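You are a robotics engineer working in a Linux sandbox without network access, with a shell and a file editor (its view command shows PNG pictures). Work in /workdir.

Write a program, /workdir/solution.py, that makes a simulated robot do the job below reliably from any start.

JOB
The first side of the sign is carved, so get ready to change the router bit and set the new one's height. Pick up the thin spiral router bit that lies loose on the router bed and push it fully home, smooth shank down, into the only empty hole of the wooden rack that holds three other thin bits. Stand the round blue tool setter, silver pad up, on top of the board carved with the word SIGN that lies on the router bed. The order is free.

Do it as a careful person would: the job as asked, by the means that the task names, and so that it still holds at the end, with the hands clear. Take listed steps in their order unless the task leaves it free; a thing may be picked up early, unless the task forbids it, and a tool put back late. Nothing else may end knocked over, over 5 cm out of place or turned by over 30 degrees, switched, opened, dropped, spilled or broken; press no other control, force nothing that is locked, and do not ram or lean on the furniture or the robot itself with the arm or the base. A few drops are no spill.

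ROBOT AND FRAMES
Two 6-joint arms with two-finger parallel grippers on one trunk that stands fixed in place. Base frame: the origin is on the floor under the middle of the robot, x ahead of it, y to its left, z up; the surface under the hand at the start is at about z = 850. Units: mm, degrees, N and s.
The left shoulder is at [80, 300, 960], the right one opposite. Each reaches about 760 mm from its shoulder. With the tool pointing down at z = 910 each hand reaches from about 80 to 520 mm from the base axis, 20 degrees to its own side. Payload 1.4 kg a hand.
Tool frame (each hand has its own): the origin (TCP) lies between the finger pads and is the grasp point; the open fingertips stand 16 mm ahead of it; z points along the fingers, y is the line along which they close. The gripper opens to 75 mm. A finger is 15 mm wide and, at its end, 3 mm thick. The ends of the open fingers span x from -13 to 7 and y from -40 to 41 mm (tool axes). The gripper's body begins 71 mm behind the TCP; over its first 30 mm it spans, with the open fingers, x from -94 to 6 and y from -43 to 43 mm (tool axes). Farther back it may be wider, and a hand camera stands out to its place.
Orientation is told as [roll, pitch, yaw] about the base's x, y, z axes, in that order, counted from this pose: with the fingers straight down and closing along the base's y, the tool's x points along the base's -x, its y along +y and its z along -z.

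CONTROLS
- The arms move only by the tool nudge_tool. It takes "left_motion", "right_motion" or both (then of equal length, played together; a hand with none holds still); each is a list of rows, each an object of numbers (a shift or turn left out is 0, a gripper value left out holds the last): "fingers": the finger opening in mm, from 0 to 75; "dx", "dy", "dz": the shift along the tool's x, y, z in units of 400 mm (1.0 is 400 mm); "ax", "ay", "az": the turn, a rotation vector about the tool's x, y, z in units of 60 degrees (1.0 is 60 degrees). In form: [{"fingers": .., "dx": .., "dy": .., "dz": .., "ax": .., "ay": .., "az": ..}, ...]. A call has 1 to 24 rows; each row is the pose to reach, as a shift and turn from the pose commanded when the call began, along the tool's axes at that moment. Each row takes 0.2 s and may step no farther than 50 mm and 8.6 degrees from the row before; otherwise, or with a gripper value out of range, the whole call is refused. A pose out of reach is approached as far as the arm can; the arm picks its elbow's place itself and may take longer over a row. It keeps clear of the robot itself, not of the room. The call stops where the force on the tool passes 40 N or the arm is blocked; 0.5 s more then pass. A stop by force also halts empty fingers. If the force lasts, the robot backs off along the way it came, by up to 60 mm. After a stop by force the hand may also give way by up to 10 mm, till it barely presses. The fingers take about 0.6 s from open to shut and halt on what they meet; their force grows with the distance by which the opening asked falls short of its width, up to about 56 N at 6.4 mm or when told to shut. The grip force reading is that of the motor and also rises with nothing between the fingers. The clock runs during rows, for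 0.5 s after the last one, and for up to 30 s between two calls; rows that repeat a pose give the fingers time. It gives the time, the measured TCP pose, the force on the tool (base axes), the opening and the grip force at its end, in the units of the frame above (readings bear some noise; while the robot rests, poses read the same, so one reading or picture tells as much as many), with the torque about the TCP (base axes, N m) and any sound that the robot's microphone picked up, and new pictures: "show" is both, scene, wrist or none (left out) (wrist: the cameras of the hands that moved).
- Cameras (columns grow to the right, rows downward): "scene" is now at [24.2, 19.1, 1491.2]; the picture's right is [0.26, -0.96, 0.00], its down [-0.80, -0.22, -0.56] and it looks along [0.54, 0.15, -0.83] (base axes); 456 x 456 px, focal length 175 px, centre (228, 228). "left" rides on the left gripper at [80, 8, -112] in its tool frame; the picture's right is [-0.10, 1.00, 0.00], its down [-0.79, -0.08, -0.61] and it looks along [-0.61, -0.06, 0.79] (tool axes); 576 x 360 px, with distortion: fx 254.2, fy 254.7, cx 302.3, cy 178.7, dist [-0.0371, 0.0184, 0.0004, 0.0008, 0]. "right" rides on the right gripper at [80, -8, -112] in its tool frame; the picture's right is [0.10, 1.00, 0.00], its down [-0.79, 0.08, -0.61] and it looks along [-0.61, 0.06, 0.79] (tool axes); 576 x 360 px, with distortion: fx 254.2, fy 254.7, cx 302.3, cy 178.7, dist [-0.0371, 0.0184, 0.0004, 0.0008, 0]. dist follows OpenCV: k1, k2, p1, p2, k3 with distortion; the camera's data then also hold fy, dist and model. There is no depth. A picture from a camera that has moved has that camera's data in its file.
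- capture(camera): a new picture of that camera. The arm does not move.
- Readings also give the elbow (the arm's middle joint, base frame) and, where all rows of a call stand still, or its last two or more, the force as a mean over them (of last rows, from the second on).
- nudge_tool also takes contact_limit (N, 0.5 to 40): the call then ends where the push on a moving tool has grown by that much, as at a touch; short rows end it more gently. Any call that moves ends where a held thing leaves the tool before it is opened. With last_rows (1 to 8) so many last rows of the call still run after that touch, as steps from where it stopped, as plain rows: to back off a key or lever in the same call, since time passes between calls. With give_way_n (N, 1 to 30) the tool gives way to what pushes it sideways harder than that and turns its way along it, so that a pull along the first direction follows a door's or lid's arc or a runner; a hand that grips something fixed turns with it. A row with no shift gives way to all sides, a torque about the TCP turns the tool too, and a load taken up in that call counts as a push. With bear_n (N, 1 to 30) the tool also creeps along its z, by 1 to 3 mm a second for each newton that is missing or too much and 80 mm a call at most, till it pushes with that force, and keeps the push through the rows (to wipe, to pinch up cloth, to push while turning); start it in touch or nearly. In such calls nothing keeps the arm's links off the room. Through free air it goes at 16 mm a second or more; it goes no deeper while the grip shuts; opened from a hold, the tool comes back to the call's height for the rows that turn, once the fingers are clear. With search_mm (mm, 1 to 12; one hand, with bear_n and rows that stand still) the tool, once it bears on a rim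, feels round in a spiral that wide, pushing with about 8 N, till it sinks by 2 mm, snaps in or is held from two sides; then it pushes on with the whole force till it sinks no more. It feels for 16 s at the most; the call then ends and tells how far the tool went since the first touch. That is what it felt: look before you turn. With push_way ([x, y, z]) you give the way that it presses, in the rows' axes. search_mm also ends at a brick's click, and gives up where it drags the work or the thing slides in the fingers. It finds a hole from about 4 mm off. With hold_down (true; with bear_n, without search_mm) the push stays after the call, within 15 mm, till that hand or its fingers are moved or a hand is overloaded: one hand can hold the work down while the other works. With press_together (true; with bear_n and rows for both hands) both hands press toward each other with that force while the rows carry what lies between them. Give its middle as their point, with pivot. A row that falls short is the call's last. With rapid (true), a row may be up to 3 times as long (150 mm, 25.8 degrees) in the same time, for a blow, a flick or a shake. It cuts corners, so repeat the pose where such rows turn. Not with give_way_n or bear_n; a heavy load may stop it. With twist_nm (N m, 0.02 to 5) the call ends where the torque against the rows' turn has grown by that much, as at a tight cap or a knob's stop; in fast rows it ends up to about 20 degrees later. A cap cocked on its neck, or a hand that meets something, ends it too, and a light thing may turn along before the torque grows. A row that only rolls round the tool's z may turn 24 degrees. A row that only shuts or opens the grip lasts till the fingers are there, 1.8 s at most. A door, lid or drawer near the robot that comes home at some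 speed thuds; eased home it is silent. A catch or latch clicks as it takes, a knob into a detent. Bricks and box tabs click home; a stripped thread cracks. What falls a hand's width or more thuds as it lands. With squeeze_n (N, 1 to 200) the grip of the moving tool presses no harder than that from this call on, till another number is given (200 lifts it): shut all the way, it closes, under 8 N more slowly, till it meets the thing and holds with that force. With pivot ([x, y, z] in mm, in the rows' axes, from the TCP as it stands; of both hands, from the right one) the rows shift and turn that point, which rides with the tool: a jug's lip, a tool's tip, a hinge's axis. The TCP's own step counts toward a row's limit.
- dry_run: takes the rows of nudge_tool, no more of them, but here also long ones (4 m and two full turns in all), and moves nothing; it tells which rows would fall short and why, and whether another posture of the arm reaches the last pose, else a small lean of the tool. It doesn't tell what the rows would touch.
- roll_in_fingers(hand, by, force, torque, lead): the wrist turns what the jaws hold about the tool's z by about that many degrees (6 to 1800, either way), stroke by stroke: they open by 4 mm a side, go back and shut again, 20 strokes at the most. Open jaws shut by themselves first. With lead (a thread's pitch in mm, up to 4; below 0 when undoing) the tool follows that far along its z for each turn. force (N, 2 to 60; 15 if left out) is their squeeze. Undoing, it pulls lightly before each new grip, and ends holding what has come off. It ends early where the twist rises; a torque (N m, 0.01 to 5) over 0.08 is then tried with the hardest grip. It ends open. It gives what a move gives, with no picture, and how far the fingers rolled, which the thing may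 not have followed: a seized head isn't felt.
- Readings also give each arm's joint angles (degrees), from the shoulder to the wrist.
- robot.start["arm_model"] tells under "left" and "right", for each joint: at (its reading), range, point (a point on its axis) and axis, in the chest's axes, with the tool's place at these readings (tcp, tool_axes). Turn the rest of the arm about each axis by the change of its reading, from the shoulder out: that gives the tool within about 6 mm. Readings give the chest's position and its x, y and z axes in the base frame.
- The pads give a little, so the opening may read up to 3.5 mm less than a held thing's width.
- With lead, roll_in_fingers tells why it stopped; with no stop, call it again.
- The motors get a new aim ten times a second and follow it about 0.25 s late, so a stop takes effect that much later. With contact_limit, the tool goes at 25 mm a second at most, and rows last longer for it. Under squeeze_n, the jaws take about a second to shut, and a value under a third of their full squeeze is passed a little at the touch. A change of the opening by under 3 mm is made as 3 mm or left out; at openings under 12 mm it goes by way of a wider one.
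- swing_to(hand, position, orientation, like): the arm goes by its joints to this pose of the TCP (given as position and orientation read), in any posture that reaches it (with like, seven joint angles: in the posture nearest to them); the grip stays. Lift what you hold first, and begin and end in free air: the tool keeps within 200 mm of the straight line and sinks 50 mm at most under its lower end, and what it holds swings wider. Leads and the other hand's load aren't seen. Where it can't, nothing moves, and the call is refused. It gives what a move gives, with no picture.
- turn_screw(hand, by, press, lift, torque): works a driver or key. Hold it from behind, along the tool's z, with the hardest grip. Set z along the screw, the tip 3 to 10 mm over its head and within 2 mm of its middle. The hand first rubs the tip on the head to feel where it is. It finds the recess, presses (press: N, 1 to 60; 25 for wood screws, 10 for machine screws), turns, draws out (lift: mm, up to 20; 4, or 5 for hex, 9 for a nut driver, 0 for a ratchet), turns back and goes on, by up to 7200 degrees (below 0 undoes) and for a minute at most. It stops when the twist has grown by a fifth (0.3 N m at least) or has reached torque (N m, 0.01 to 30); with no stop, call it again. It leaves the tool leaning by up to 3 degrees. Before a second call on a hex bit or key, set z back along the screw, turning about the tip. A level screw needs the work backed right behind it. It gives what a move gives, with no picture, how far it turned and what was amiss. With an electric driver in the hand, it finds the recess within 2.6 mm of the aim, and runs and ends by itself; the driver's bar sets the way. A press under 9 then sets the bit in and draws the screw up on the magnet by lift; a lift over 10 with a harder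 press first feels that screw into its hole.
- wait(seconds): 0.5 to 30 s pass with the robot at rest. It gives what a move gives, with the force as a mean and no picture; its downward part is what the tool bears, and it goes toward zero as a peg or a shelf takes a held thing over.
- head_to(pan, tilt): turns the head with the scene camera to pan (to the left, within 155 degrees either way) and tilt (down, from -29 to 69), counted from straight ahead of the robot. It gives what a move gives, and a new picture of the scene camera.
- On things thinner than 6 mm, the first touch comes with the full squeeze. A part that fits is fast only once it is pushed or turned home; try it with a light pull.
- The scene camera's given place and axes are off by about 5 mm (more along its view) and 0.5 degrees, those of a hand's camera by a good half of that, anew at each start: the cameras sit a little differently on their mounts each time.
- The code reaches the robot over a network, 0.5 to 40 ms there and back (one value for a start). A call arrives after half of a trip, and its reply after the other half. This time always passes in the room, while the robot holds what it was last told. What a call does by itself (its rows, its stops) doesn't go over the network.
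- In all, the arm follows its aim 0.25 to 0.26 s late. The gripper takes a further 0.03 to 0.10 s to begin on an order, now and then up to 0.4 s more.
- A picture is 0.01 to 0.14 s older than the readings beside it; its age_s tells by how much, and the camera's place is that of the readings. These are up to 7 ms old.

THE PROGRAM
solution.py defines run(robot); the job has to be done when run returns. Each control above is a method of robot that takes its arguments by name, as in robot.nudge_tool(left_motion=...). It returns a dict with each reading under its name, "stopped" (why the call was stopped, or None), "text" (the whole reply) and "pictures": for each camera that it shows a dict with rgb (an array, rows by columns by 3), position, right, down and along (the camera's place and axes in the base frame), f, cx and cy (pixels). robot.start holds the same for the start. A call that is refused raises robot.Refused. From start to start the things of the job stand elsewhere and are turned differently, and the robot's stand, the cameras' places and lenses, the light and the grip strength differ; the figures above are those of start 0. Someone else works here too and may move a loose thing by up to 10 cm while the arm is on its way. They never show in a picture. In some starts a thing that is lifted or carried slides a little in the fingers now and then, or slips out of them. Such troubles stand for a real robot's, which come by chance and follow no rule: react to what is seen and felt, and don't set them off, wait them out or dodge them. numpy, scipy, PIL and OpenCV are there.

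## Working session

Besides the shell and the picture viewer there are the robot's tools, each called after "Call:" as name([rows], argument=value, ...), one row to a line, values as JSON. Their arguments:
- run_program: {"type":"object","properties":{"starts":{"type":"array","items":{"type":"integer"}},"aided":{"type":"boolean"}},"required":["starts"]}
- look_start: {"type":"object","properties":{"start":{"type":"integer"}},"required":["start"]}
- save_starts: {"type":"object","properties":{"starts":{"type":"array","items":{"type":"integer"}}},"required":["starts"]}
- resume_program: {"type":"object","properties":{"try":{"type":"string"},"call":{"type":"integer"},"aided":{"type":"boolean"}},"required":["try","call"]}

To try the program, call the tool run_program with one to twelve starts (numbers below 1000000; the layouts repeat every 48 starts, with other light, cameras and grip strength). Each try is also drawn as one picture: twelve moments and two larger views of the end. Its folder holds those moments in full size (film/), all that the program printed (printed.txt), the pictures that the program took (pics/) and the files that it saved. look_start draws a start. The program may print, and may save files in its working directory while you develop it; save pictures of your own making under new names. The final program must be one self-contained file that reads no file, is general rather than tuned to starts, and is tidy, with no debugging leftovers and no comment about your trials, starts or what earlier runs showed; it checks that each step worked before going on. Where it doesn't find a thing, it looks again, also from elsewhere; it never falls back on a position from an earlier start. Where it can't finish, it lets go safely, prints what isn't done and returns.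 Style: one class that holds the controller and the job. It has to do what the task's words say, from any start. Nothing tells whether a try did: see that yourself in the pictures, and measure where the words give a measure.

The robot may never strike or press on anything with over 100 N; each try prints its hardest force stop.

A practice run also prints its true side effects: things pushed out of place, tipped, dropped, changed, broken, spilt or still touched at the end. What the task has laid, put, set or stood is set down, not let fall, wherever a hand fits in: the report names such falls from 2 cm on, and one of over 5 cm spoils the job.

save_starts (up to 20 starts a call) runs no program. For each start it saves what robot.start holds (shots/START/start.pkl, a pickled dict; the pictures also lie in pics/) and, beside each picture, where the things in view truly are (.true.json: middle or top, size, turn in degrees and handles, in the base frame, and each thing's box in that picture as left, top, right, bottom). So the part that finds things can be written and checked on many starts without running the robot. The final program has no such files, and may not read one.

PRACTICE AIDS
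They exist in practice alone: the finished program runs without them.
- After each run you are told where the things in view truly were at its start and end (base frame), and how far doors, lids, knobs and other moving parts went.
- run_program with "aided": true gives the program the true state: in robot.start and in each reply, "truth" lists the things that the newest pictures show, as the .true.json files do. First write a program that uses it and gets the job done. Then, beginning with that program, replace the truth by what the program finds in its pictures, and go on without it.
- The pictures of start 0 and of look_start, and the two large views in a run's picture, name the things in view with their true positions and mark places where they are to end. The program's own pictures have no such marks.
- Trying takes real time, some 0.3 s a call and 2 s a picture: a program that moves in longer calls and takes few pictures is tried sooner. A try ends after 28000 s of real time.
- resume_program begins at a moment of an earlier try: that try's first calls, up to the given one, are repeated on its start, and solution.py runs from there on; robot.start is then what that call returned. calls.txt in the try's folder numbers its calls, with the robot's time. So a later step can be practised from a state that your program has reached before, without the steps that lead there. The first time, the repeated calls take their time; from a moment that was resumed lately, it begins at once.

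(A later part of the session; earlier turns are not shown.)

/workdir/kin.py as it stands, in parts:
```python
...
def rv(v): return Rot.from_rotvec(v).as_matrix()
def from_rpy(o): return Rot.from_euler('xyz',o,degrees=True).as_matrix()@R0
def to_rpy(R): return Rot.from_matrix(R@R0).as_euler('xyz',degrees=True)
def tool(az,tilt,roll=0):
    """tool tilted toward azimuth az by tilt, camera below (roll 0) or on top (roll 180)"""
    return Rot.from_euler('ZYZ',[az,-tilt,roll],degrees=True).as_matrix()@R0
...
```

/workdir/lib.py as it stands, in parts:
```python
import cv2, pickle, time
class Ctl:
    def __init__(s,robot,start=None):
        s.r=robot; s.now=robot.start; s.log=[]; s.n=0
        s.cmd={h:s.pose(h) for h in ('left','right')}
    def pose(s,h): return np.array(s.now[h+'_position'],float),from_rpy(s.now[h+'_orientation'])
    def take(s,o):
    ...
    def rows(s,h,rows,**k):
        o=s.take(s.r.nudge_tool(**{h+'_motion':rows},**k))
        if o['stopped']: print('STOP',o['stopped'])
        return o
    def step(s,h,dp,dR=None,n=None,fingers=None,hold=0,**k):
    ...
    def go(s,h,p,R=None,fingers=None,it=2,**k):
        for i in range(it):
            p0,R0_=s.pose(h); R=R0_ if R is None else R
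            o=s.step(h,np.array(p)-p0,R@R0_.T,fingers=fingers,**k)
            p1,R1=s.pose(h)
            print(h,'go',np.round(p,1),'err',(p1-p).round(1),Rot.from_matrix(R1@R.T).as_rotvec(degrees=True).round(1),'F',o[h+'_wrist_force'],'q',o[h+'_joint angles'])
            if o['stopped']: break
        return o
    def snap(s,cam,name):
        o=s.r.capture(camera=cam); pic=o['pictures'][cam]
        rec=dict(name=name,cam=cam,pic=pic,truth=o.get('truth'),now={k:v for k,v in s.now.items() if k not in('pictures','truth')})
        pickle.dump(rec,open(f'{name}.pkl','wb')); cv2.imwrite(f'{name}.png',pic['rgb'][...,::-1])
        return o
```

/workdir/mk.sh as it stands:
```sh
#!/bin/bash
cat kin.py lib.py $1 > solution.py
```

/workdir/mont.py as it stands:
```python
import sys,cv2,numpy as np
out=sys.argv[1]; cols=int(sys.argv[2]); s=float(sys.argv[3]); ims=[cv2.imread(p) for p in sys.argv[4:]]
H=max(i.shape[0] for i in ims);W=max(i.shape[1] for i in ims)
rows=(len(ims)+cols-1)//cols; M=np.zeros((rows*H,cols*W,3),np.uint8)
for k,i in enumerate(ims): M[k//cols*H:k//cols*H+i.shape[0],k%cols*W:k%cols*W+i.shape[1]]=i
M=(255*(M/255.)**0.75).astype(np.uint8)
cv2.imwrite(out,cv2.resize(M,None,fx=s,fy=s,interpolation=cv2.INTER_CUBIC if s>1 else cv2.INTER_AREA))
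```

View /workdir/v/a.png

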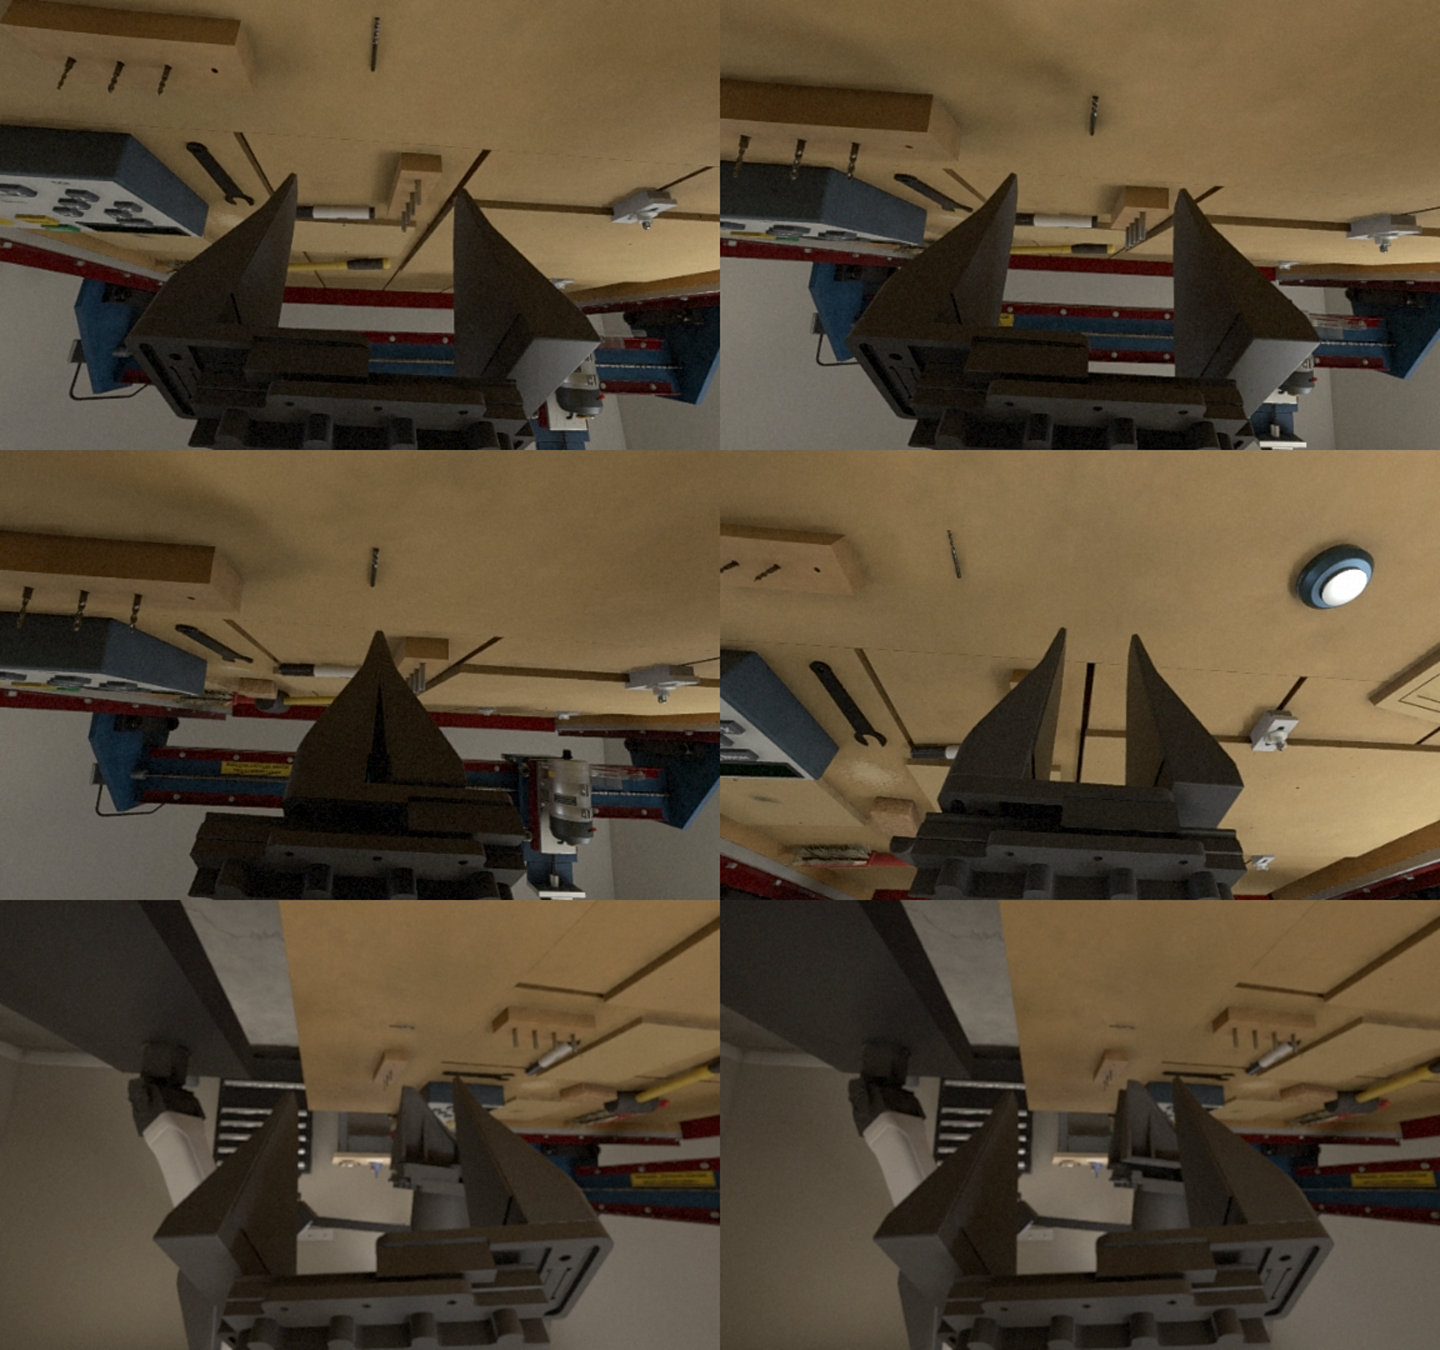

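View /workdir/runs/005_start3/film.png

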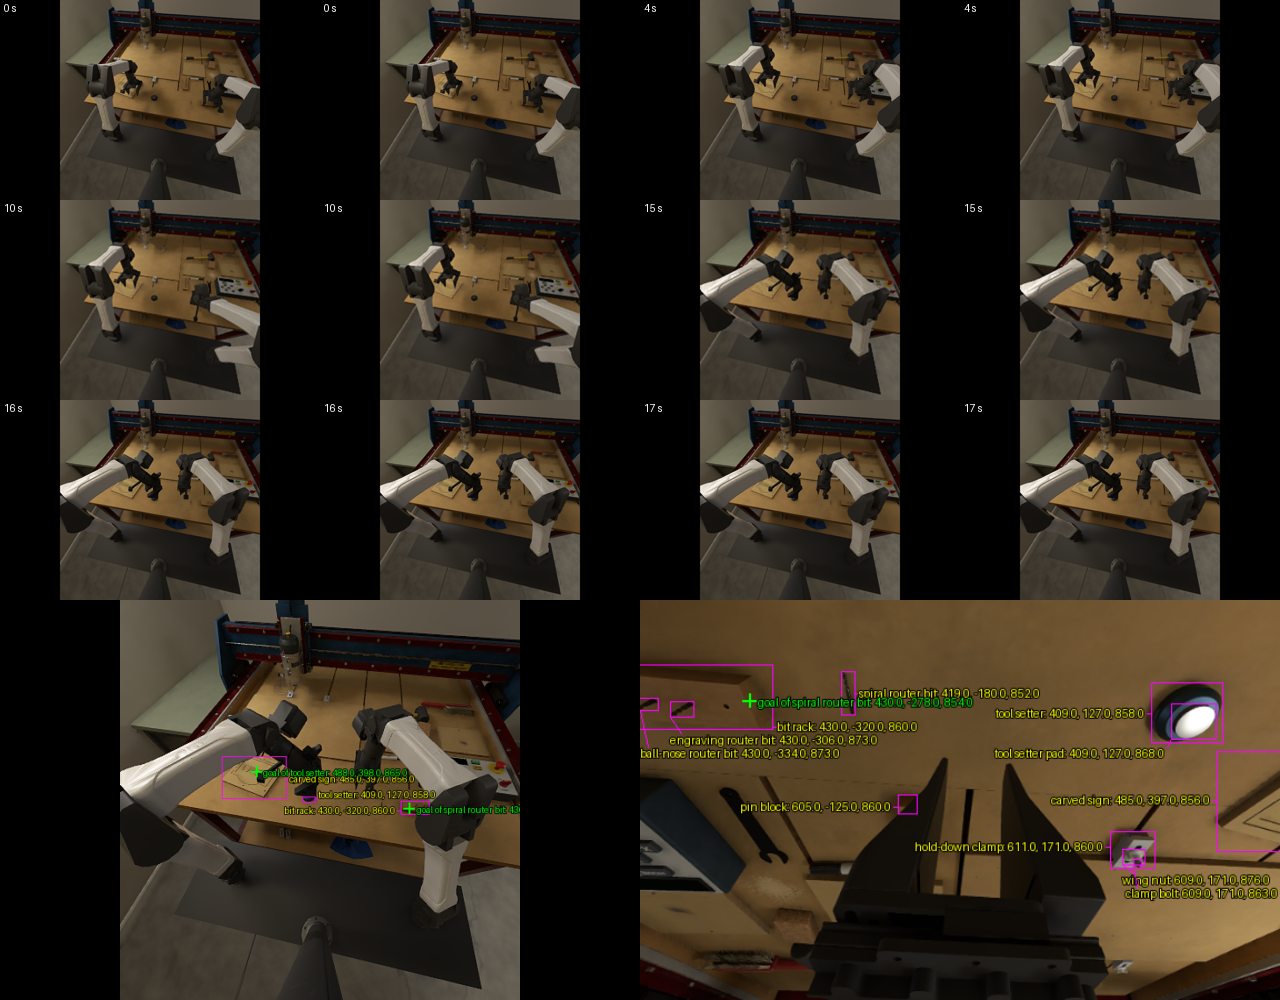

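```bash
cd /workdir; cat > cam.py <<'E'
import numpy as np, cv2
def Kof(p): return np.array([[p['f'],0,p['cx']],[0,p.get('fy',p['f']),p['cy']],[0,0,1.]]), np.array(p.get('dist',[0]*5),float)
def Rof(p):
    R=np.array([p['right'],p['down'],p['along']],float).T; u,_,v=np.linalg.svd(R); return u@v
def proj(p,X,R=None,t=None):
    R=Rof(p) if R is None else R; t=np.array(p['position']) if t is None else t
    K,d=Kof(p); Xc=(np.atleast_2d(X)-t)@R
    return cv2.projectPoints(Xc.astype(float),np.zeros(3),np.zeros(3),K,d)[0].reshape(-1,2)
def rays(p,uv):
    K,d=Kof(p); n=cv2.undistortPoints(np.array(uv,float).reshape(-1,1,2),K,d).reshape(-1,2)
    return np.c_[n,np.ones(len(n))]
E
cat > t2.py <<'E'
from cam import *
from kin import *
import json
from scipy.optimize import least_squares
np.set_printoptions(precision=1,suppress=True,linewidth=200)
def truepose(p,things):
    X=[];U=[]
    for t in things:
        if 'box' in t and ('bit' in t['name'] and 'rack' not in t['name'] or 'key' in t['name'] or 'pin' in t['name'] and 'block' not in t['name'] or 'setter pad' in t['name'] or 'nut' in t['name']):
            b=t['box']
            if min(b[:2])<2 or b[2]>573 or b[3]>357: continue
            X.append(t['centre']);U.append([(b[0]+b[2])/2,(b[1]+b[3])/2])
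    X=np.array(X);U=np.array(U); R=Rof(p);t=np.array(p['position'])
    if len(X)<4: return None
    f=lambda x:np.r_[(proj(p,X,rv(x[:3])@R,t+x[3:])-U).ravel(),x[3:]/30]
    r=least_squares(f,np.zeros(6),loss='soft_l1')
    return np.degrees(r.x[:3]),r.x[3:],len(X),np.abs(r.fun).mean()
if __name__=='__main__':
  for n in ['r0','r1','r2','r3','l0']:
    d=pickle.load(open(f'runs/005_start3/{n}.pkl','rb')); T=d['truth']; T=T['things'] if isinstance(T,dict) else T
    print(n,truepose(d['pic'],T))
  print(str(d['truth'])[:600])
  for s in range(48):
    st=pickle.load(open(f'shots/{s}/start.pkl','rb'))
    p=st['pictures']['right']
    print(s,truepose(p,json.load(open(f'shots/{s}/pics/000_right.true.json'))['things']), p['f'],p['cx'],p['cy'], from_rpy(st['right_orientation']).T@(np.array(p['position'])-st['right_position']))
E
python3 t2.py
cat > e1.py <<'E'
def run(robot):
    c=Ctl(robot)
    c.go('right',[397,-300,980],tool(0,0),fingers=0,it=1)
    c.go('left',[397,300,980],tool(0,0),fingers=0,it=1)
    c.go('right',[400,-60,950],tool(0,20))
    c.go('left',[380,60,1050],tool(-75,30))
    c.snap('left','l0')
    c.go('left',[380,45,1010],tool(-85,45))
    c.snap('left','l1')
    c.step('right',[0,0,0],fingers=60,hold=4)
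    c.snap('left','l2')
    c.go('left',[380,200,1000],tool(-20,30))
    c.go('right',[350,-100,1300],tool(40,70))
    c.step('right',[0,0,0],Rot.from_rotvec(c.pose('right')[1][:,2]*np.radians(70)).as_matrix(),fingers=0)
    o=robot.head_to(pan=-20,tilt=35)
    c.snap('scene','s1')
E
./mk.sh e1.py
```

```text
r0 None
r1 None
r2 None
r3 None
l0 None
[{'name': 'spiral router bit', 'centre': [419.0, -180.0, 852.0], 'size': [3.0, 3.0, 38.0], 'yaw': 90.0, 'tilt': 90, 'foot_top_z': [850.0, 853.0]}, {'name': 'front bit rack hole', 'top': [430.0, -278.0, 854.0], 'size': [4.0, 4.0], 'yaw': 180.0}, {'name': 'tool setter', 'centre': [409.0, 127.0, 858.0], 'size': [54.0, 54.0, 16.0], 'yaw': 33.0, 'tilt': 0, 'foot_top_z': [850.0, 866.0]}, {'name': 'carved sign', 'centre': [485.0, 397.0, 856.0], 'size': [221.0, 192.0, 12.0], 'yaw': 77.0, 'tilt': 0, 'foot_top_z': [850.0, 862.0]}, {'name': 'tool setter pad', 'centre': [409.0, 127.0, 868.0], 'moves': 'sl
0 None 254.2 302.3 178.7 [  80.6   -7.7 -111.5]
1 (array([ 0.4, -3.2, -1.6]), array([ 0.6,  2.6, -5.2]), 4, np.float64(0.09368270292664471)) 254.2 302.3 178.7 [  80.1   -7.7 -111.3]
2 (array([ 6.7,  7.8, -0.5]), array([ 30.5, -20.3,   2.1]), 4, np.float64(1.0017028592586792)) 254.2 302.3 178.7 [  80.5   -7.7 -111.4]
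3 (array([-1.1, -3.7, -0.8]), array([ -6.9,   3.4, -12.1]), 9, np.float64(1.2360974180829147)) 254.2 302.3 178.7 [  79.8   -7.6 -111.7]
4 (array([-1.5, -3.5, -2.8]), array([ -5.9,   4.9, -14.9]), 8, np.float64(1.3225185988555994)) 254.2 302.3 178.7 [  80.4   -7.9 -111.3]
5 None 254.2 302.3 178.7 [  79.7   -8.1 -111.6]
6 (array([-2. ,  1.2,  4.6]), array([ 3.8, -4.6, -3.2]), 4, np.float64(0.30852609190254326)) 254.2 302.3 178.7 [  79.7   -7.4 -111.6]
7 (array([-2.5, -0.5, -1.3]), array([-3.5,  7.3, -0.3]), 8, np.float64(1.8541620334188564)) 254.2 302.3 178.7 [  80.1   -7.4 -111.4]
8 None 254.2 302.3 178.7 [  79.7   -7.8 -111.6]
9 (array([-2.9, -3.9,  1.3]), array([ -8.7,   4.6, -14.7]), 8, np.float64(1.7762272969602015)) 254.2 302.3 178.7 [  80.1   -8.1 -111.3]
10 (array([  4.2, -10. ,   0.7]), array([ -8.5,  -7.2, -40.6]), 5, np.float64(1.5213364932806601)) 254.2 302.3 178.7 [  79.6   -7.7 -111.4]
11 (array([  3.8, -11.6,   0.3]), array([ -5.8,  -6.9, -51.2]), 4, np.float64(0.7614358227632163)) 254.2 302.3 178.7 [  80.5   -7.9 -111.4]
12 (array([-1.9, -1.3, -3.2]), array([-7.1, 12.5, -9.3]), 6, np.float64(1.5029336126193298)) 254.2 302.3 178.7 [  80.8   -7.7 -111.3]
13 None 254.2 302.3 178.7 [  80.4   -7.9 -111.2]
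14 (array([ 1.3,  1.3, -3.3]), array([-4.3,  2.5, -4.8]), 4, np.float64(0.8790827178163205)) 254.2 302.3 178.7 [  80.4   -7.9 -111.4]
15 (array([-0.7, -3.8, -0.6]), array([ -8.2,   4.3, -14.5]), 8, np.float64(1.3166188364285667)) 254.2 302.3 178.7 [  79.9   -7.3 -111.5]
16 (array([-2.7,  0.9,  3.3]), array([-0.2, -2. ,  3.5]), 7, np.float64(0.4422804368717293)) 254.2 302.3 178.7 [  79.9   -8.5 -111.6]
17 None 254.2 302.3 178.7 [  80.1   -8.1 -111.7]
18 None 254.2 302.3 178.7 [  80.4   -8.  -111.5]
19 None 254.2 302.3 178.7 [  80.1   -7.3 -111.4]
20 None 254.2 302.3 178.7 [  80.    -8.2 -111.5]
21 None 254.2 302.3 178.7 [  79.8   -7.6 -111.5]
22 (array([ 2.2, -2.5, -1.6]), array([-3.6, -4. , -8. ]), 6, np.float64(0.8262332742630286)) 254.2 302.3 178.7 [  80.4   -7.8 -111.8]
23 (array([-0.8, -4.6,  1.2]), array([ -5.8,  -2.1, -10.3]), 5, np.float64(0.13653801804636317)) 254.2 302.3 178.7 [  80.4   -7.8 -111.6]
24 (array([11.3,  9.3,  4.5]), array([ 44.8, -37.2,  -7.4]), 4, np.float64(1.6132730897553886)) 254.2 302.3 178.7 [  80.3   -7.9 -111.6]
25 (array([-2.2,  1.5,  3. ]), array([ 4.9,  0.1, -1.7]), 8, np.float64(1.3361402045243074)) 254.2 302.3 178.7 [  80.3   -8.1 -111.5]
26 None 254.2 302.3 178.7 [  79.7   -8.2 -111.3]
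27 (array([-1.8,  0.5, -1.6]), array([ 3.1,  2.9, -2.1]), 6, np.float64(1.2551880396194395)) 254.2 302.3 178.7 [  80.3   -8.5 -111.7]
28 None 254.2 302.3 178.7 [  79.7   -7.8 -111.5]
29 (array([-0.9, -1.8, -1.8]), array([-5.3,  2.9, -7.8]), 7, np.float64(1.2551443974618182)) 254.2 302.3 178.7 [  79.8   -7.4 -111.2]
30 (array([ 3. , -8.8,  1.8]), array([ -4.9, -10.1, -41.3]), 4, np.float64(0.636159926068041)) 254.2 302.3 178.7 [  80.3   -7.7 -111.4]
31 None 254.2 302.3 178.7 [  79.9   -7.5 -111.4]
32 (array([-1.7, -0.2, -0.2]), array([ 0.5,  5.3, -5.8]), 6, np.float64(1.4943947074012154)) 254.2 302.3 178.7 [  80.5   -7.3 -111.9]
33 (array([ 0.7, -2.2, -1.7]), array([-6. , -0.1, -9.8]), 7, np.float64(1.2825509332510399)) 254.2 302.3 178.7 [  79.9   -7.2 -111.7]
34 None 254.2 302.3 178.7 [  80.    -7.4 -111.7]
35 None 254.2 302.3 178.7 [  79.8   -8.4 -111.4]
36 (array([-0.7, -0.8, -0.7]), array([-1.6, -0.1, -6.4]), 6, np.float64(1.310811813319076)) 254.2 302.3 178.7 [  79.8   -7.6 -111.4]
37 None 254.2 302.3 178.7 [  80.9   -7.8 -111.1]
38 None 254.2 302.3 178.7 [  80.3   -7.5 -111.7]
39 (array([ 4.5, -5.3, -0. ]), array([ -9.5,  -9.7, -13.1]), 6, np.float64(0.8978515488581357)) 254.2 302.3 178.7 [  80.7   -8.1 -111.5]
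40 None 254.2 302.3 178.7 [  80.1   -8.1 -111.8]
41 None 254.2 302.3 178.7 [  79.8   -7.  -111.6]
42 (array([-0.1, -2.9,  1.1]), array([-7.4, -3. , -8.1]), 7, np.float64(1.2253225749402241)) 254.2 302.3 178.7 [  79.5   -7.8 -111.6]
43 None 254.2 302.3 178.7 [  79.6   -8.1 -111.7]
44 (array([ 3.8,  4.9, -4.6]), array([13.2, -0.2, -1. ]), 5, np.float64(0.7200179054072853)) 254.2 302.3 178.7 [  79.6   -8.5 -111.5]
45 (array([-0.9, -6.7, -0.4]), array([ -9.3,   2. , -23.6]), 4, np.float64(0.2224387878428482)) 254.2 302.3 178.7 [  80.    -7.5 -111.6]
46 None 254.2 302.3 178.7 [  80.5   -8.  -111.4]
47 None 254.2 302.3 178.7 [  80.1   -8.3 -111.5]
```

Call:
run_program(starts=[3], aided=true)

```text
start 3: the program ran to its end; ended at 22 s after 19 calls; force stops 0; side effects: none; picture: runs/006_start3/film.png
truly, at the start (base frame, mm): spiral router bit middle [419.0, -180.0, 852.0], turned 90.0 degrees; front bit rack hole top [430.0, -278.0, 854.0], turned 180.0 degrees; tool setter middle [409.0, 127.0, 858.0], turned 33.0 degrees; carved sign middle [485.0, 397.0, 856.0], turned 77.0 degrees; engraving router bit middle [430.0, -306.0, 873.0], turned 180.0 degrees; bit rack middle [430.0, -320.0, 860.0], turned 180.0 degrees; ball-nose router bit middle [430.0, -334.0, 873.0], turned 180.0 degrees; tool setter pad middle [409.0, 127.0, 868.0], slid to -0.0 (shut 0.0, open 3.0); forward jog key middle [570.0, -453.0, 903.0], slid to -0.0 (shut 0.0, open 3.0); collet spanner middle [623.0, -348.0, 852.0], turned 0.0 degrees; locating pin middle [560.0, -125.0, 876.0], turned -90.0 degrees; hold-down clamp middle [611.0, 171.0, 860.0], turned 91.0 degrees; locating pin middle [590.0, -125.0, 876.0], turned -90.0 degrees; down jog key middle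 [566.0, -508.0, 903.0], slid to -0.0 (shut 0.0, open 3.0); right jog key middle [595.0, -480.0, 903.0], slid to -0.0 (shut 0.0, open 3.0); back jog key middle [620.0, -453.0, 903.0], slid to -0.0 (shut 0.0, open 3.0)
truly, at the end (base frame, mm): spiral router bit middle [419.0, -180.0, 852.0], turned 90.0 degrees; front bit rack hole top [430.0, -278.0, 854.0], turned 180.0 degrees; tool setter middle [409.0, 127.0, 858.0], turned 33.0 degrees; carved sign middle [485.0, 397.0, 856.0], turned 77.0 degrees; tool setter pad middle [409.0, 127.0, 868.0], slid to -0.0 (shut 0.0, open 3.0); wing nut middle [609.0, 171.0, 876.0], turned -90.0 degrees; hold-down clamp middle [611.0, 171.0, 860.0], turned 91.0 degrees; locating pin middle [560.0, -125.0, 876.0], turned -90.0 degrees; locating pin middle [590.0, -125.0, 876.0], turned -90.0 degrees; pin block middle [605.0, -125.0, 860.0], turned -90.0 degrees; locating pin middle [620.0, -125.0, 876.0], turned -90.0 degrees; locating pin middle [650.0, -125.0, 876.0], turned -90.0 degrees
truly, parts that move: tool setter pad slides from 0 (shut) to 3 (open) mm: -0 at the start, -0 to -0 on the way, -0 at the end; forward jog key slides from 0 (shut) to 3 (open) mm: -0 at the start, -0 to -0 on the way, -0 at the end; down jog key slides from 0 (shut) to 3 (open) mm: -0 at the start, -0 to -0 on the way, -0 at the end; right jog key slides from 0 (shut) to 3 (open) mm: -0 at the start, -0 to -0 on the way, -0 at the end; back jog key slides from 0 (shut) to 3 (open) mm: -0 at the start, -0 to -0 on the way, -0 at the end
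right go [ 397 -300  980] err [ 1.3 -0.8 -3.5] [-0.2  0.9 -0.1] F [-2.7, -0.7, -2.7] q [0.0, 25.6, 0.0, 74.0, 81.2, 90.2, 0.0]
left go [397 300 980] err [-1.5  1.3 -3.8] [-0.1  0.6  0.1] F [-3.5, 1.2, -3.3] q [-0.2, 24.7, 0.0, 75.4, 80.5, 89.9, -0.2]
right go [400 -60 950] err [-5.5  0.9  5.3] [ 0.4 -0.4  0.6] F [-5.2, -4.2, -2.4] q [37.0, 23.3, 0.0, 81.5, 58.3, 101.7, 34.8]
right go [400 -60 950] err [-0.8  2.3  1.4] [ 0.  -0.3  0. ] F [-2.7, -1.3, -0.1] q [36.9, 24.7, 0.0, 80.5, 58.3, 102.0, 35.1]
left go [ 380   60 1050] err [0.2 1.3 2.9] [ 0.3 -0.6  0.4] F [-4.1, 4.4, -4.4] q [32.6, 16.0, 0.0, 70.9, 69.5, 70.9, -38.1]
left go [ 380   60 1050] err [-0.3 -0.6  3. ] [-0.3 -0.5 -0. ] F [0.4, 0.8, -0.1] q [32.6, 16.0, 0.0, 71.0, 69.4, 70.3, -38.4]
left go [ 380   45 1010] err [-0.7 -3.  -4.3] [ 0.6  0.6 -0.6] F [4.5, -2.8, 2.5] q [28.9, 11.4, 0.0, 91.9, 48.8, 54.0, -47.2]
left go [ 380   45 1010] err [ 0.5 -0.1 -1.8] [0.1 0.1 0. ] F [6.3, -3.6, 2.1] q [28.4, 10.5, 0.0, 92.7, 48.1, 53.9, -47.1]
left go [ 380  200 1000] err [ 0.8 -2.1 -0.8] [-0.8 -0.2 -0.8] F [-0.8, 1.3, -2.6] q [16.8, -4.2, 0.0, 106.8, 47.0, 87.4, -3.1]
left go [ 380  200 1000] err [-2.1  2.9 -2.4] [0.2 0.6 0.5] F [-0.5, 1.0, -1.0] q [16.7, -4.2, 0.0, 106.8, 48.1, 88.6, -2.5]
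right go [ 350 -100 1300] err [ 2.5  0.9 -2. ] [-0.  -0.  -0.4] F [-3.2, -0.6, -8.9] q [31.1, -6.4, 0.0, 57.9, 58.7, 82.0, -3.0]
right go [ 350 -100 1300] err [ 0.1 -0.4  1.1] [ 0.2 -0.1 -0. ] F [-3.0, 0.4, -6.9] q [30.9, -6.3, 0.0, 56.9, 59.4, 81.4, -3.0]
```

```bash
cd /workdir; f=runs/006_start3; python3 mont.py v/a.png 2 1.3 $f/l0.png $f/l1.png $f/l2.png $f/s1.png
```

```text
(no output)
```

View /workdir/v/a.png

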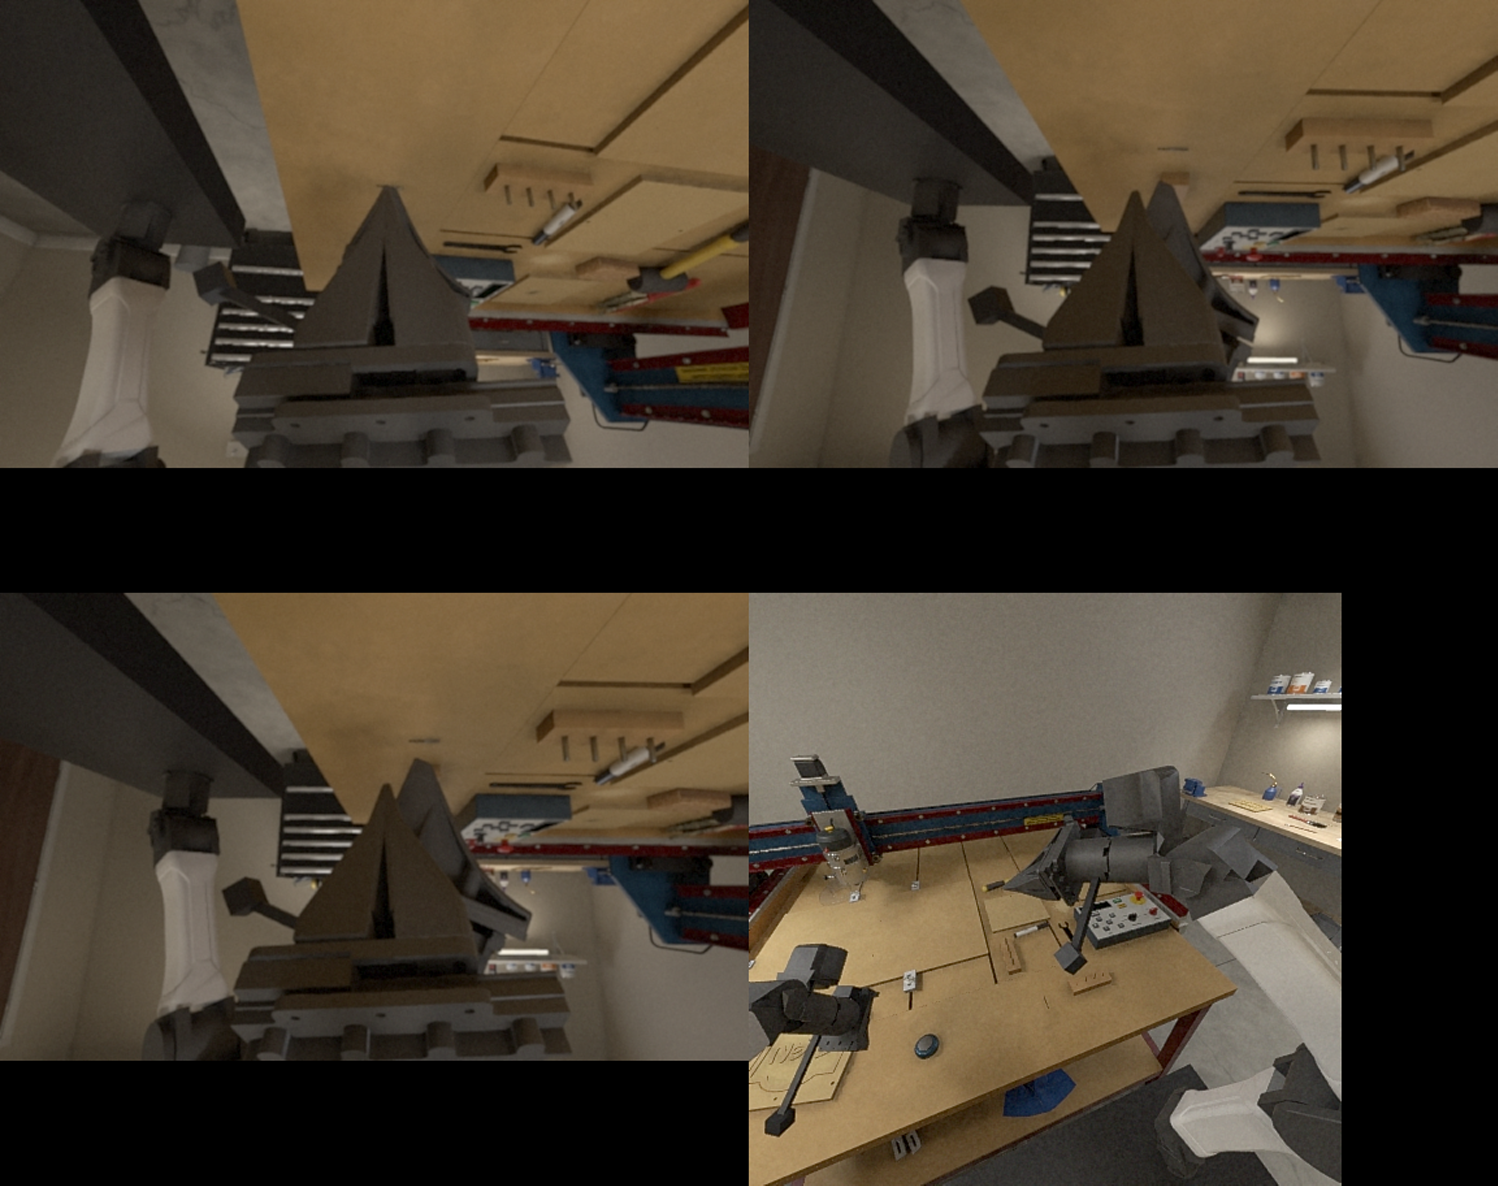

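```bash
cd /workdir; cat > mk.sh <<'E'
#!/bin/bash
cat kin.py cam.py lib.py $1 > solution.py
E
cat > e1.py <<'E'
def thing(o,name):
    for t in o.get('truth') or []:
        if t['name']==name: return t
def bit_px(pic,guess):
    g=pic['rgb'].astype(np.float32); ch=g[...,0]-g[...,2]
    bg=cv2.medianBlur(np.clip(ch,0,255).astype(np.uint8),21).astype(np.float32)
    m=(cv2.GaussianBlur(ch,(0,0),.7)<.6*bg)&(bg>25)
    n,lab,st,cen=cv2.connectedComponentsWithStats(m.astype(np.uint8))
    ok=[i for i in range(1,n) if 40<st[i,4]<600]
    i=min(ok,key=lambda i:np.linalg.norm(cen[i]-guess))
    v,u=np.nonzero(lab==i); P=np.c_[u,v].astype(float); c=P.mean(0); d=np.linalg.svd(P-c,full_matrices=False)[2][0]; t=(P-c)@d
    return np.array([c+d*t.min(),c+d*t.max()])
def on_plane(pic,uv,z):
    r=rays(pic,uv)@Rof(pic).T; t=np.array(pic['position']); return t+r*((z-t[2])/r[:,2])[:,None]
def run(robot):
    c=Ctl(robot)
    c.go('right',[397,-300,960],tool(0,0),fingers=24,it=1)
    c.go('right',[400,-180,900],tool(0,0),it=1)
    B=np.array([419,-180,851.6])
    o=c.snap('right','r0'); pic=o['pictures']['right']; print(on_plane(pic,bit_px(pic,proj(pic,B)[0]),851.6))
    for a in (0,15,30,40,45):
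        R=tool(0,a)
        c.go('right',np.array([405,-180,865.])-16*R[:,2],R)
        o=c.step('right',[0,0,-30],n=12,contact_limit=5)
        p,R=c.pose('right'); print('TOUCH',a,p,p+16*R[:,2],to_rpy(R),o['right_wrist_force']); 
        if a==0: print(o['text'])
        o=c.snap('right',f't{a}'); pic=o['pictures']['right']
        c.step('right',[0,0,15])
E
./mk.sh e1.py
```

```text
(no output)
```

Call:
run_program(starts=[3], aided=true)

```text
start 3: the program ran to its end; ended at 27 s after 28 calls; force stops 0; side effects: none; picture: runs/007_start3/film.png
truly, at the start (base frame, mm): spiral router bit middle [419.0, -180.0, 852.0], turned 90.0 degrees; front bit rack hole top [430.0, -278.0, 854.0], turned 180.0 degrees; tool setter middle [409.0, 127.0, 858.0], turned 33.0 degrees; carved sign middle [485.0, 397.0, 856.0], turned 77.0 degrees; engraving router bit middle [430.0, -306.0, 873.0], turned 180.0 degrees; bit rack middle [430.0, -320.0, 860.0], turned 180.0 degrees; ball-nose router bit middle [430.0, -334.0, 873.0], turned 180.0 degrees; tool setter pad middle [409.0, 127.0, 868.0], slid to -0.0 (shut 0.0, open 3.0); forward jog key middle [570.0, -453.0, 903.0], slid to -0.0 (shut 0.0, open 3.0); collet spanner middle [623.0, -348.0, 852.0], turned 0.0 degrees; locating pin middle [560.0, -125.0, 876.0], turned -90.0 degrees; hold-down clamp middle [611.0, 171.0, 860.0], turned 91.0 degrees; locating pin middle [590.0, -125.0, 876.0], turned -90.0 degrees; down jog key middle [566.0, -508.0, 903.0], slid to -0.0 (shut 0.0, open 3.0); right jog key middle [595.0, -480.0, 903.0], slid to -0.0 (shut 0.0, open 3.0); back jog key middle [620.0, -453.0, 903.0], slid to -0.0 (shut 0.0, open 3.0)
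truly, at the end (base frame, mm): spiral router bit middle [419.0, -180.0, 852.0], turned 90.0 degrees; front bit rack hole top [430.0, -278.0, 854.0], turned 180.0 degrees; tool setter middle [409.0, 127.0, 858.0], turned 33.0 degrees; carved sign middle [485.0, 397.0, 856.0], turned 77.0 degrees; engraving router bit middle [430.0, -306.0, 873.0], turned 180.0 degrees; bit rack middle [430.0, -320.0, 860.0], turned 180.0 degrees; ball-nose router bit middle [430.0, -334.0, 873.0], turned 180.0 degrees; tool setter pad middle [409.0, 127.0, 868.0], slid to -0.0 (shut 0.0, open 3.0); fine router bit middle [430.0, -362.0, 873.0], turned 180.0 degrees; pin block middle [605.0, -125.0, 860.0], turned -90.0 degrees; wing nut middle [609.0, 171.0, 876.0], turned -90.0 degrees; hold-down clamp middle [611.0, 171.0, 860.0], turned 91.0 degrees; clamp bolt middle [609.0, 171.0, 863.0], turned -90.0 degrees; collet spanner middle [623.0, -348.0, 852.0], turned 0.0 degrees; marker pen middle [694.0, -228.0, 859.0], turned -84.0 degrees; left jog key middle [595.0, -426.0, 903.0], slid to -0.0 (shut 0.0, open 3.0)
truly, parts that move: tool setter pad slides from 0 (shut) to 3 (open) mm: -0 at the start, -0 to -0 on the way, -0 at the end; forward jog key slides from 0 (shut) to 3 (open) mm: -0 at the start, -0 to -0 on the way, -0 at the end; down jog key slides from 0 (shut) to 3 (open) mm: -0 at the start, -0 to -0 on the way, -0 at the end; right jog key slides from 0 (shut) to 3 (open) mm: -0 at the start, -0 to -0 on the way, -0 at the end; back jog key slides from 0 (shut) to 3 (open) mm: -0 at the start, -0 to -0 on the way, -0 at the end; left jog key slides from 0 (shut) to 3 (open) mm: -0 at the start, -0 to -0 on the way, -0 at the end
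 the tool's z of: [100.0, -140.0]
chest position: [-0.0, -0.0, 960.1]
chest axes: [[1.0, 0.0, 0.0], [0.0, 1.0, 0.0], [0.0, 0.0, 1.0]]
head pan, tilt: [10.9, 58.7]
stopped in row 8 (right hand): the force on the tool changed by as much as was asked; the commanded pose now lies on the row's line, as far along as the tool got
right go [ 400.9 -180.   880.5] err [4.2 0.  4.6] [ 0.3 -0.3  0.3] F [5.0, 0.8, 1.6] q [19.1, 19.1, 0.0, 103.4, 43.0, 94.6, 18.3]
right go [ 400.9 -180.   880.5] err [-0.3  0.9  1. ] [-0.1  0.  -0. ] F [4.8, 0.5, 0.5] q [19.6, 18.9, 0.0, 104.5, 42.4, 95.1, 19.0]
STOP stopped in row 11 (right hand): the force on the tool changed by as much as was asked; the commanded pose now lies on the row's line, as far along as the tool got
TOUCH 15 [ 402.2 -178.3  864.3] [ 406.55669013 -178.23143185  848.90472314] [  0.3 -15.8  -0.2] [0.5, 0.4, 1.0]
right go [ 397.  -180.   878.9] err [4.8 1.8 5.3] [ 0.3 -0.4 -0.2] F [4.7, 0.6, 1.6] q [22.3, 7.7, 0.0, 121.1, 22.7, 101.0, 19.8]
right go [ 397.  -180.   878.9] err [-0.8 -0.4 -0.8] [-0.2  0.  -0.2] F [6.0, 0.9, 0.6] q [22.4, 7.5, 0.0, 122.7, 21.9, 101.3, 19.8]
STOP stopped in row 12 (right hand): the force on the tool changed by as much as was asked; the commanded pose now lies on the row's line, as far along as the tool got
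TOUCH 30 [ 397.8 -179.4  861.8] [ 406.04064392 -179.40083997  848.08534408] [  0.1 -31.   -0.2] [1.4, -0.2, 0.8]
right go [ 394.7 -180.   877.3] err [3.2 0.4 4.5] [ 0.5 -0.1  0.2] F [2.7, 0.3, 0.4] q [24.2, 1.6, 0.0, 132.6, 8.2, 104.9, 19.2]
right go [ 394.7 -180.   877.3] err [-0.1  0.1 -0.4] [ 0.  -0.3  0.2] F [3.3, 0.4, 0.0] q [24.7, 1.6, 0.0, 134.0, 6.8, 105.6, 19.2]
STOP stopped in row 11 (right hand): the force on the tool changed by as much as was asked; the commanded pose now lies on the row's line, as far along as the tool got
TOUCH 40 [ 396.1 -178.   859.6] [ 406.63872463 -177.89783089  847.56152648] [  0.3 -41.2   0.1] [0.1, -0.5, -1.3]
right go [ 393.7 -180.   876.3] err [4.2 1.3 4.6] [ 0.3 -0.4 -0.3] F [3.5, 1.1, 0.7] q [25.8, -0.3, 0.0, 137.8, 0.1, 108.1, 19.3]
right go [ 393.7 -180.   876.3] err [-1.  -1.6 -1.4] [-0.2  0.2 -0.1] F [4.1, 2.7, 0.0] q [25.8, -0.4, 0.0, 139.2, -0.6, 108.0, 18.8]
STOP stopped in row 11 (right hand): the force on the tool changed by as much as was asked; the commanded pose now lies on the row's line, as far along as the tool got
TOUCH 45 [ 393.8 -180.   858.5] [ 405.27063504 -179.9562643   847.34551126] [  0.3 -45.8  -0.2] [0.6, -0.2, 0.6]
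```

```bash
cd /workdir; f=runs/007_start3; grep -m2 -A1 -E "^\[\[|TOUCH 0" $f/printed.txt; cat > crop.py <<'E'
import sys,cv2,numpy as np
out=sys.argv[1]; cols=int(sys.argv[2]); s=float(sys.argv[3]); x0,y0,x1,y1=map(int,sys.argv[4].split(','))
ims=[cv2.resize(cv2.imread(p)[y0:y1,x0:x1],None,fx=s,fy=s,interpolation=cv2.INTER_CUBIC) for p in sys.argv[5:]]
H,W=ims[0].shape[:2]; rows=(len(ims)+cols-1)//cols; M=np.zeros((rows*(H+2),cols*(W+2),3),np.uint8)
for k,i in enumerate(ims): M[k//cols*(H+2):k//cols*(H+2)+H,k%cols*(W+2):k%cols*(W+2)+W]=i
M=(255*(M/255.)**0.7).astype(np.uint8); cv2.imwrite(out,M)
E
python3 crop.py v/a.png 5 2.2 250,110,360,230 $f/t0.png $f/t15.png $f/t30.png $f/t40.png $f/t45.png
```

```text
[[ 396.79405665 -183.49657734  851.6       ]
 [ 433.02748818 -183.37728221  851.6       ]]
--
TOUCH 0 [ 405.7 -180.1  866.2] [ 405.7 -180.1  850.2] [ 0.   0.  -0.4] [-2.3, -0.9, -1.5]
time: 6.1
```

View /workdir/v/a.png

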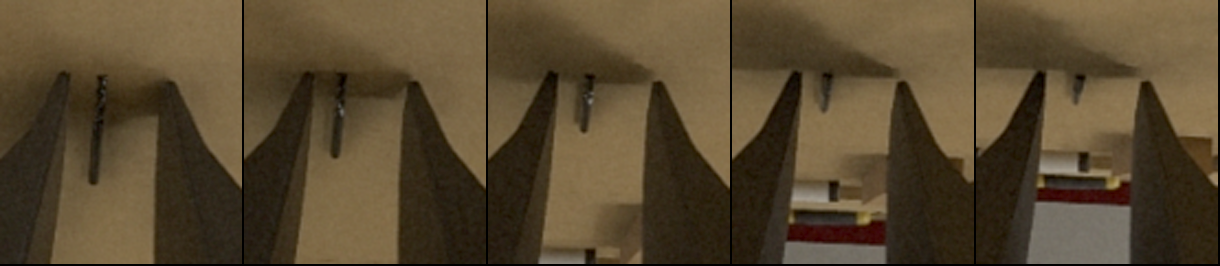

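```bash
cd /workdir; python3 - <<'E'
s=open('lib.py').read()
s=s.replace("import cv2, pickle, time","import cv2, pickle, time\n_f=open('log.txt','w')\nnp.set_printoptions(precision=1,suppress=True,linewidth=200)\ndef print(*a):\n    _f.write(' '.join(map(str,a))+'\\n'); _f.flush()")
s=s.replace("print('STOP',o['stopped'])","print('STOP',o['stopped'][:90])")
e=open('e1.py').read()
s+=e[:e.index('def run')]
s+='''
def say(c,o,tag):
    t=thing(o,'spiral router bit'); p,R=c.pose('right')
    print(tag,'tcp',p,to_rpy(R),'w',c.now['right_grip_width'],c.now['right_finger_force'],'F',c.now['right_wrist_force'],'bit',t and (t['centre'],t['yaw'],t['tilt'],t['foot_top_z']))
def slerp_go(c,h,p,R,**k):
    p0,R0_=c.pose(h); a=Rot.from_matrix(R@R0_.T).as_rotvec()
    n=int(np.ceil(np.degrees(np.linalg.norm(a))/150))
    return c.go(h,p,R,**k)
'''
open('lib.py','w').write(s)
E
cat > e1.py <<'E'
def run(robot):
    c=Ctl(robot)
    c.go('right',[397,-300,960],tool(0,0),fingers=14,it=1)
    R=tool(0,38)
    c.go('right',np.array([408,-183,890.])-16*R[:,2],R,it=1)
    c.go('right',np.array([408,-183,860.])-16*R[:,2],R,it=3)
    c.step('right',[0,0,-20],n=8,contact_limit=4)
    say(c,c.snap('right','a0'),'down')
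    c.step('right',[0,0,0],fingers=0,hold=3)
    say(c,c.snap('right','a1'),'shut')
    c.step('right',[0,0,70])
    say(c,c.snap('right','a2'),'up')
    R=tool(-60,50,180)
    c.go('right',[440,-230,960],tool(-90,20,120),it=1)
    c.go('right',np.array([430,-268,925.])-16*R[:,2],R)
    say(c,c.snap('right','a3'),'over')
    c.go('right',np.array([430,-278,905.])-16*R[:,2],R)
    say(c,c.snap('right','a4'),'over')
    c.step('right',[0,0,15])
    for d in ([1,0,0],[-1,0,0],[0,1,0],[0,-1,0],[0,0,1],[0,0,-1]):
        p0=c.pose('right')[0]; L=[]
        for i in range(10):
            c.step('right',np.array(d)*.8); L.append(c.pose('right')[0]-p0)
        print(d,*L)
E
./mk.sh e1.py
```

```text
(no output)
```

Call:
run_program(starts=[3], aided=true)

```text
start 3: the program ran to its end; ended at 60 s after 79 calls; force stops 0; side effects: bit is still touched; picture: runs/008_start3/film.png
truly, at the start (base frame, mm): spiral router bit middle [419.0, -180.0, 852.0], turned 90.0 degrees; front bit rack hole top [430.0, -278.0, 854.0], turned 180.0 degrees; tool setter middle [409.0, 127.0, 858.0], turned 33.0 degrees; carved sign middle [485.0, 397.0, 856.0], turned 77.0 degrees; engraving router bit middle [430.0, -306.0, 873.0], turned 180.0 degrees; bit rack middle [430.0, -320.0, 860.0], turned 180.0 degrees; ball-nose router bit middle [430.0, -334.0, 873.0], turned 180.0 degrees; tool setter pad middle [409.0, 127.0, 868.0], slid to -0.0 (shut 0.0, open 3.0); forward jog key middle [570.0, -453.0, 903.0], slid to -0.0 (shut 0.0, open 3.0); collet spanner middle [623.0, -348.0, 852.0], turned 0.0 degrees; locating pin middle [560.0, -125.0, 876.0], turned -90.0 degrees; hold-down clamp middle [611.0, 171.0, 860.0], turned 91.0 degrees; locating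 pin middle [590.0, -125.0, 876.0], turned -90.0 degrees; down jog key middle [566.0, -508.0, 903.0], slid to -0.0 (shut 0.0, open 3.0); right jog key middle [595.0, -480.0, 903.0], slid to -0.0 (shut 0.0, open 3.0); back jog key middle [620.0, -453.0, 903.0], slid to -0.0 (shut 0.0, open 3.0)
truly, at the end (base frame, mm): spiral router bit middle [428.0, -278.0, 915.0], turned -172.0 degrees; tool setter middle [409.0, 127.0, 858.0], turned 33.0 degrees; carved sign middle [485.0, 397.0, 856.0], turned 77.0 degrees; engraving router bit middle [430.0, -306.0, 873.0], turned 180.0 degrees; bit rack middle [430.0, -320.0, 860.0], turned 180.0 degrees; ball-nose router bit middle [430.0, -334.0, 873.0], turned 180.0 degrees; fine router bit middle [430.0, -362.0, 873.0], turned 180.0 degrees; tool setter pad middle [409.0, 127.0, 868.0], slid to -0.0 (shut 0.0, open 3.0); locating pin middle [560.0, -125.0, 876.0], turned -90.0 degrees; locating pin middle [590.0, -125.0, 876.0], turned -90.0 degrees; collet spanner middle [623.0, -348.0, 852.0], turned 0.0 degrees; pin block middle [605.0, -125.0, 860.0], turned -90.0 degrees; hold-down clamp middle [611.0, 171.0, 860.0], turned 91.0 degrees; right jog key middle [595.0, -480.0, 903.0], slid to -0.0 (shut 0.0, open 3.0); down jog key middle [566.0, -508.0, 903.0], slid to -0.0 (shut 0.0, open 3.0); marker pen middle [694.0, -228.0, 859.0], turned -84.0 degrees
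truly, parts that move: tool setter pad slides from 0 (shut) to 3 (open) mm: -0 at the start, -0 to -0 on the way, -0 at the end; forward jog key slides from 0 (shut) to 3 (open) mm: -0 at the start, -0 to -0 on the way, -0 at the end; down jog key slides from 0 (shut) to 3 (open) mm: -0 at the start, -0 to -0 on the way, -0 at the end; right jog key slides from 0 (shut) to 3 (open) mm: -0 at the start, -0 to -0 on the way, -0 at the end; back jog key slides from 0 (shut) to 3 (open) mm: -0 at the start, -0 to -0 on the way, -0 at the end; left jog key slides from 0 (shut) to 3 (open) mm: -0 at the start, -0 to -0 on the way, -0 at the end
```

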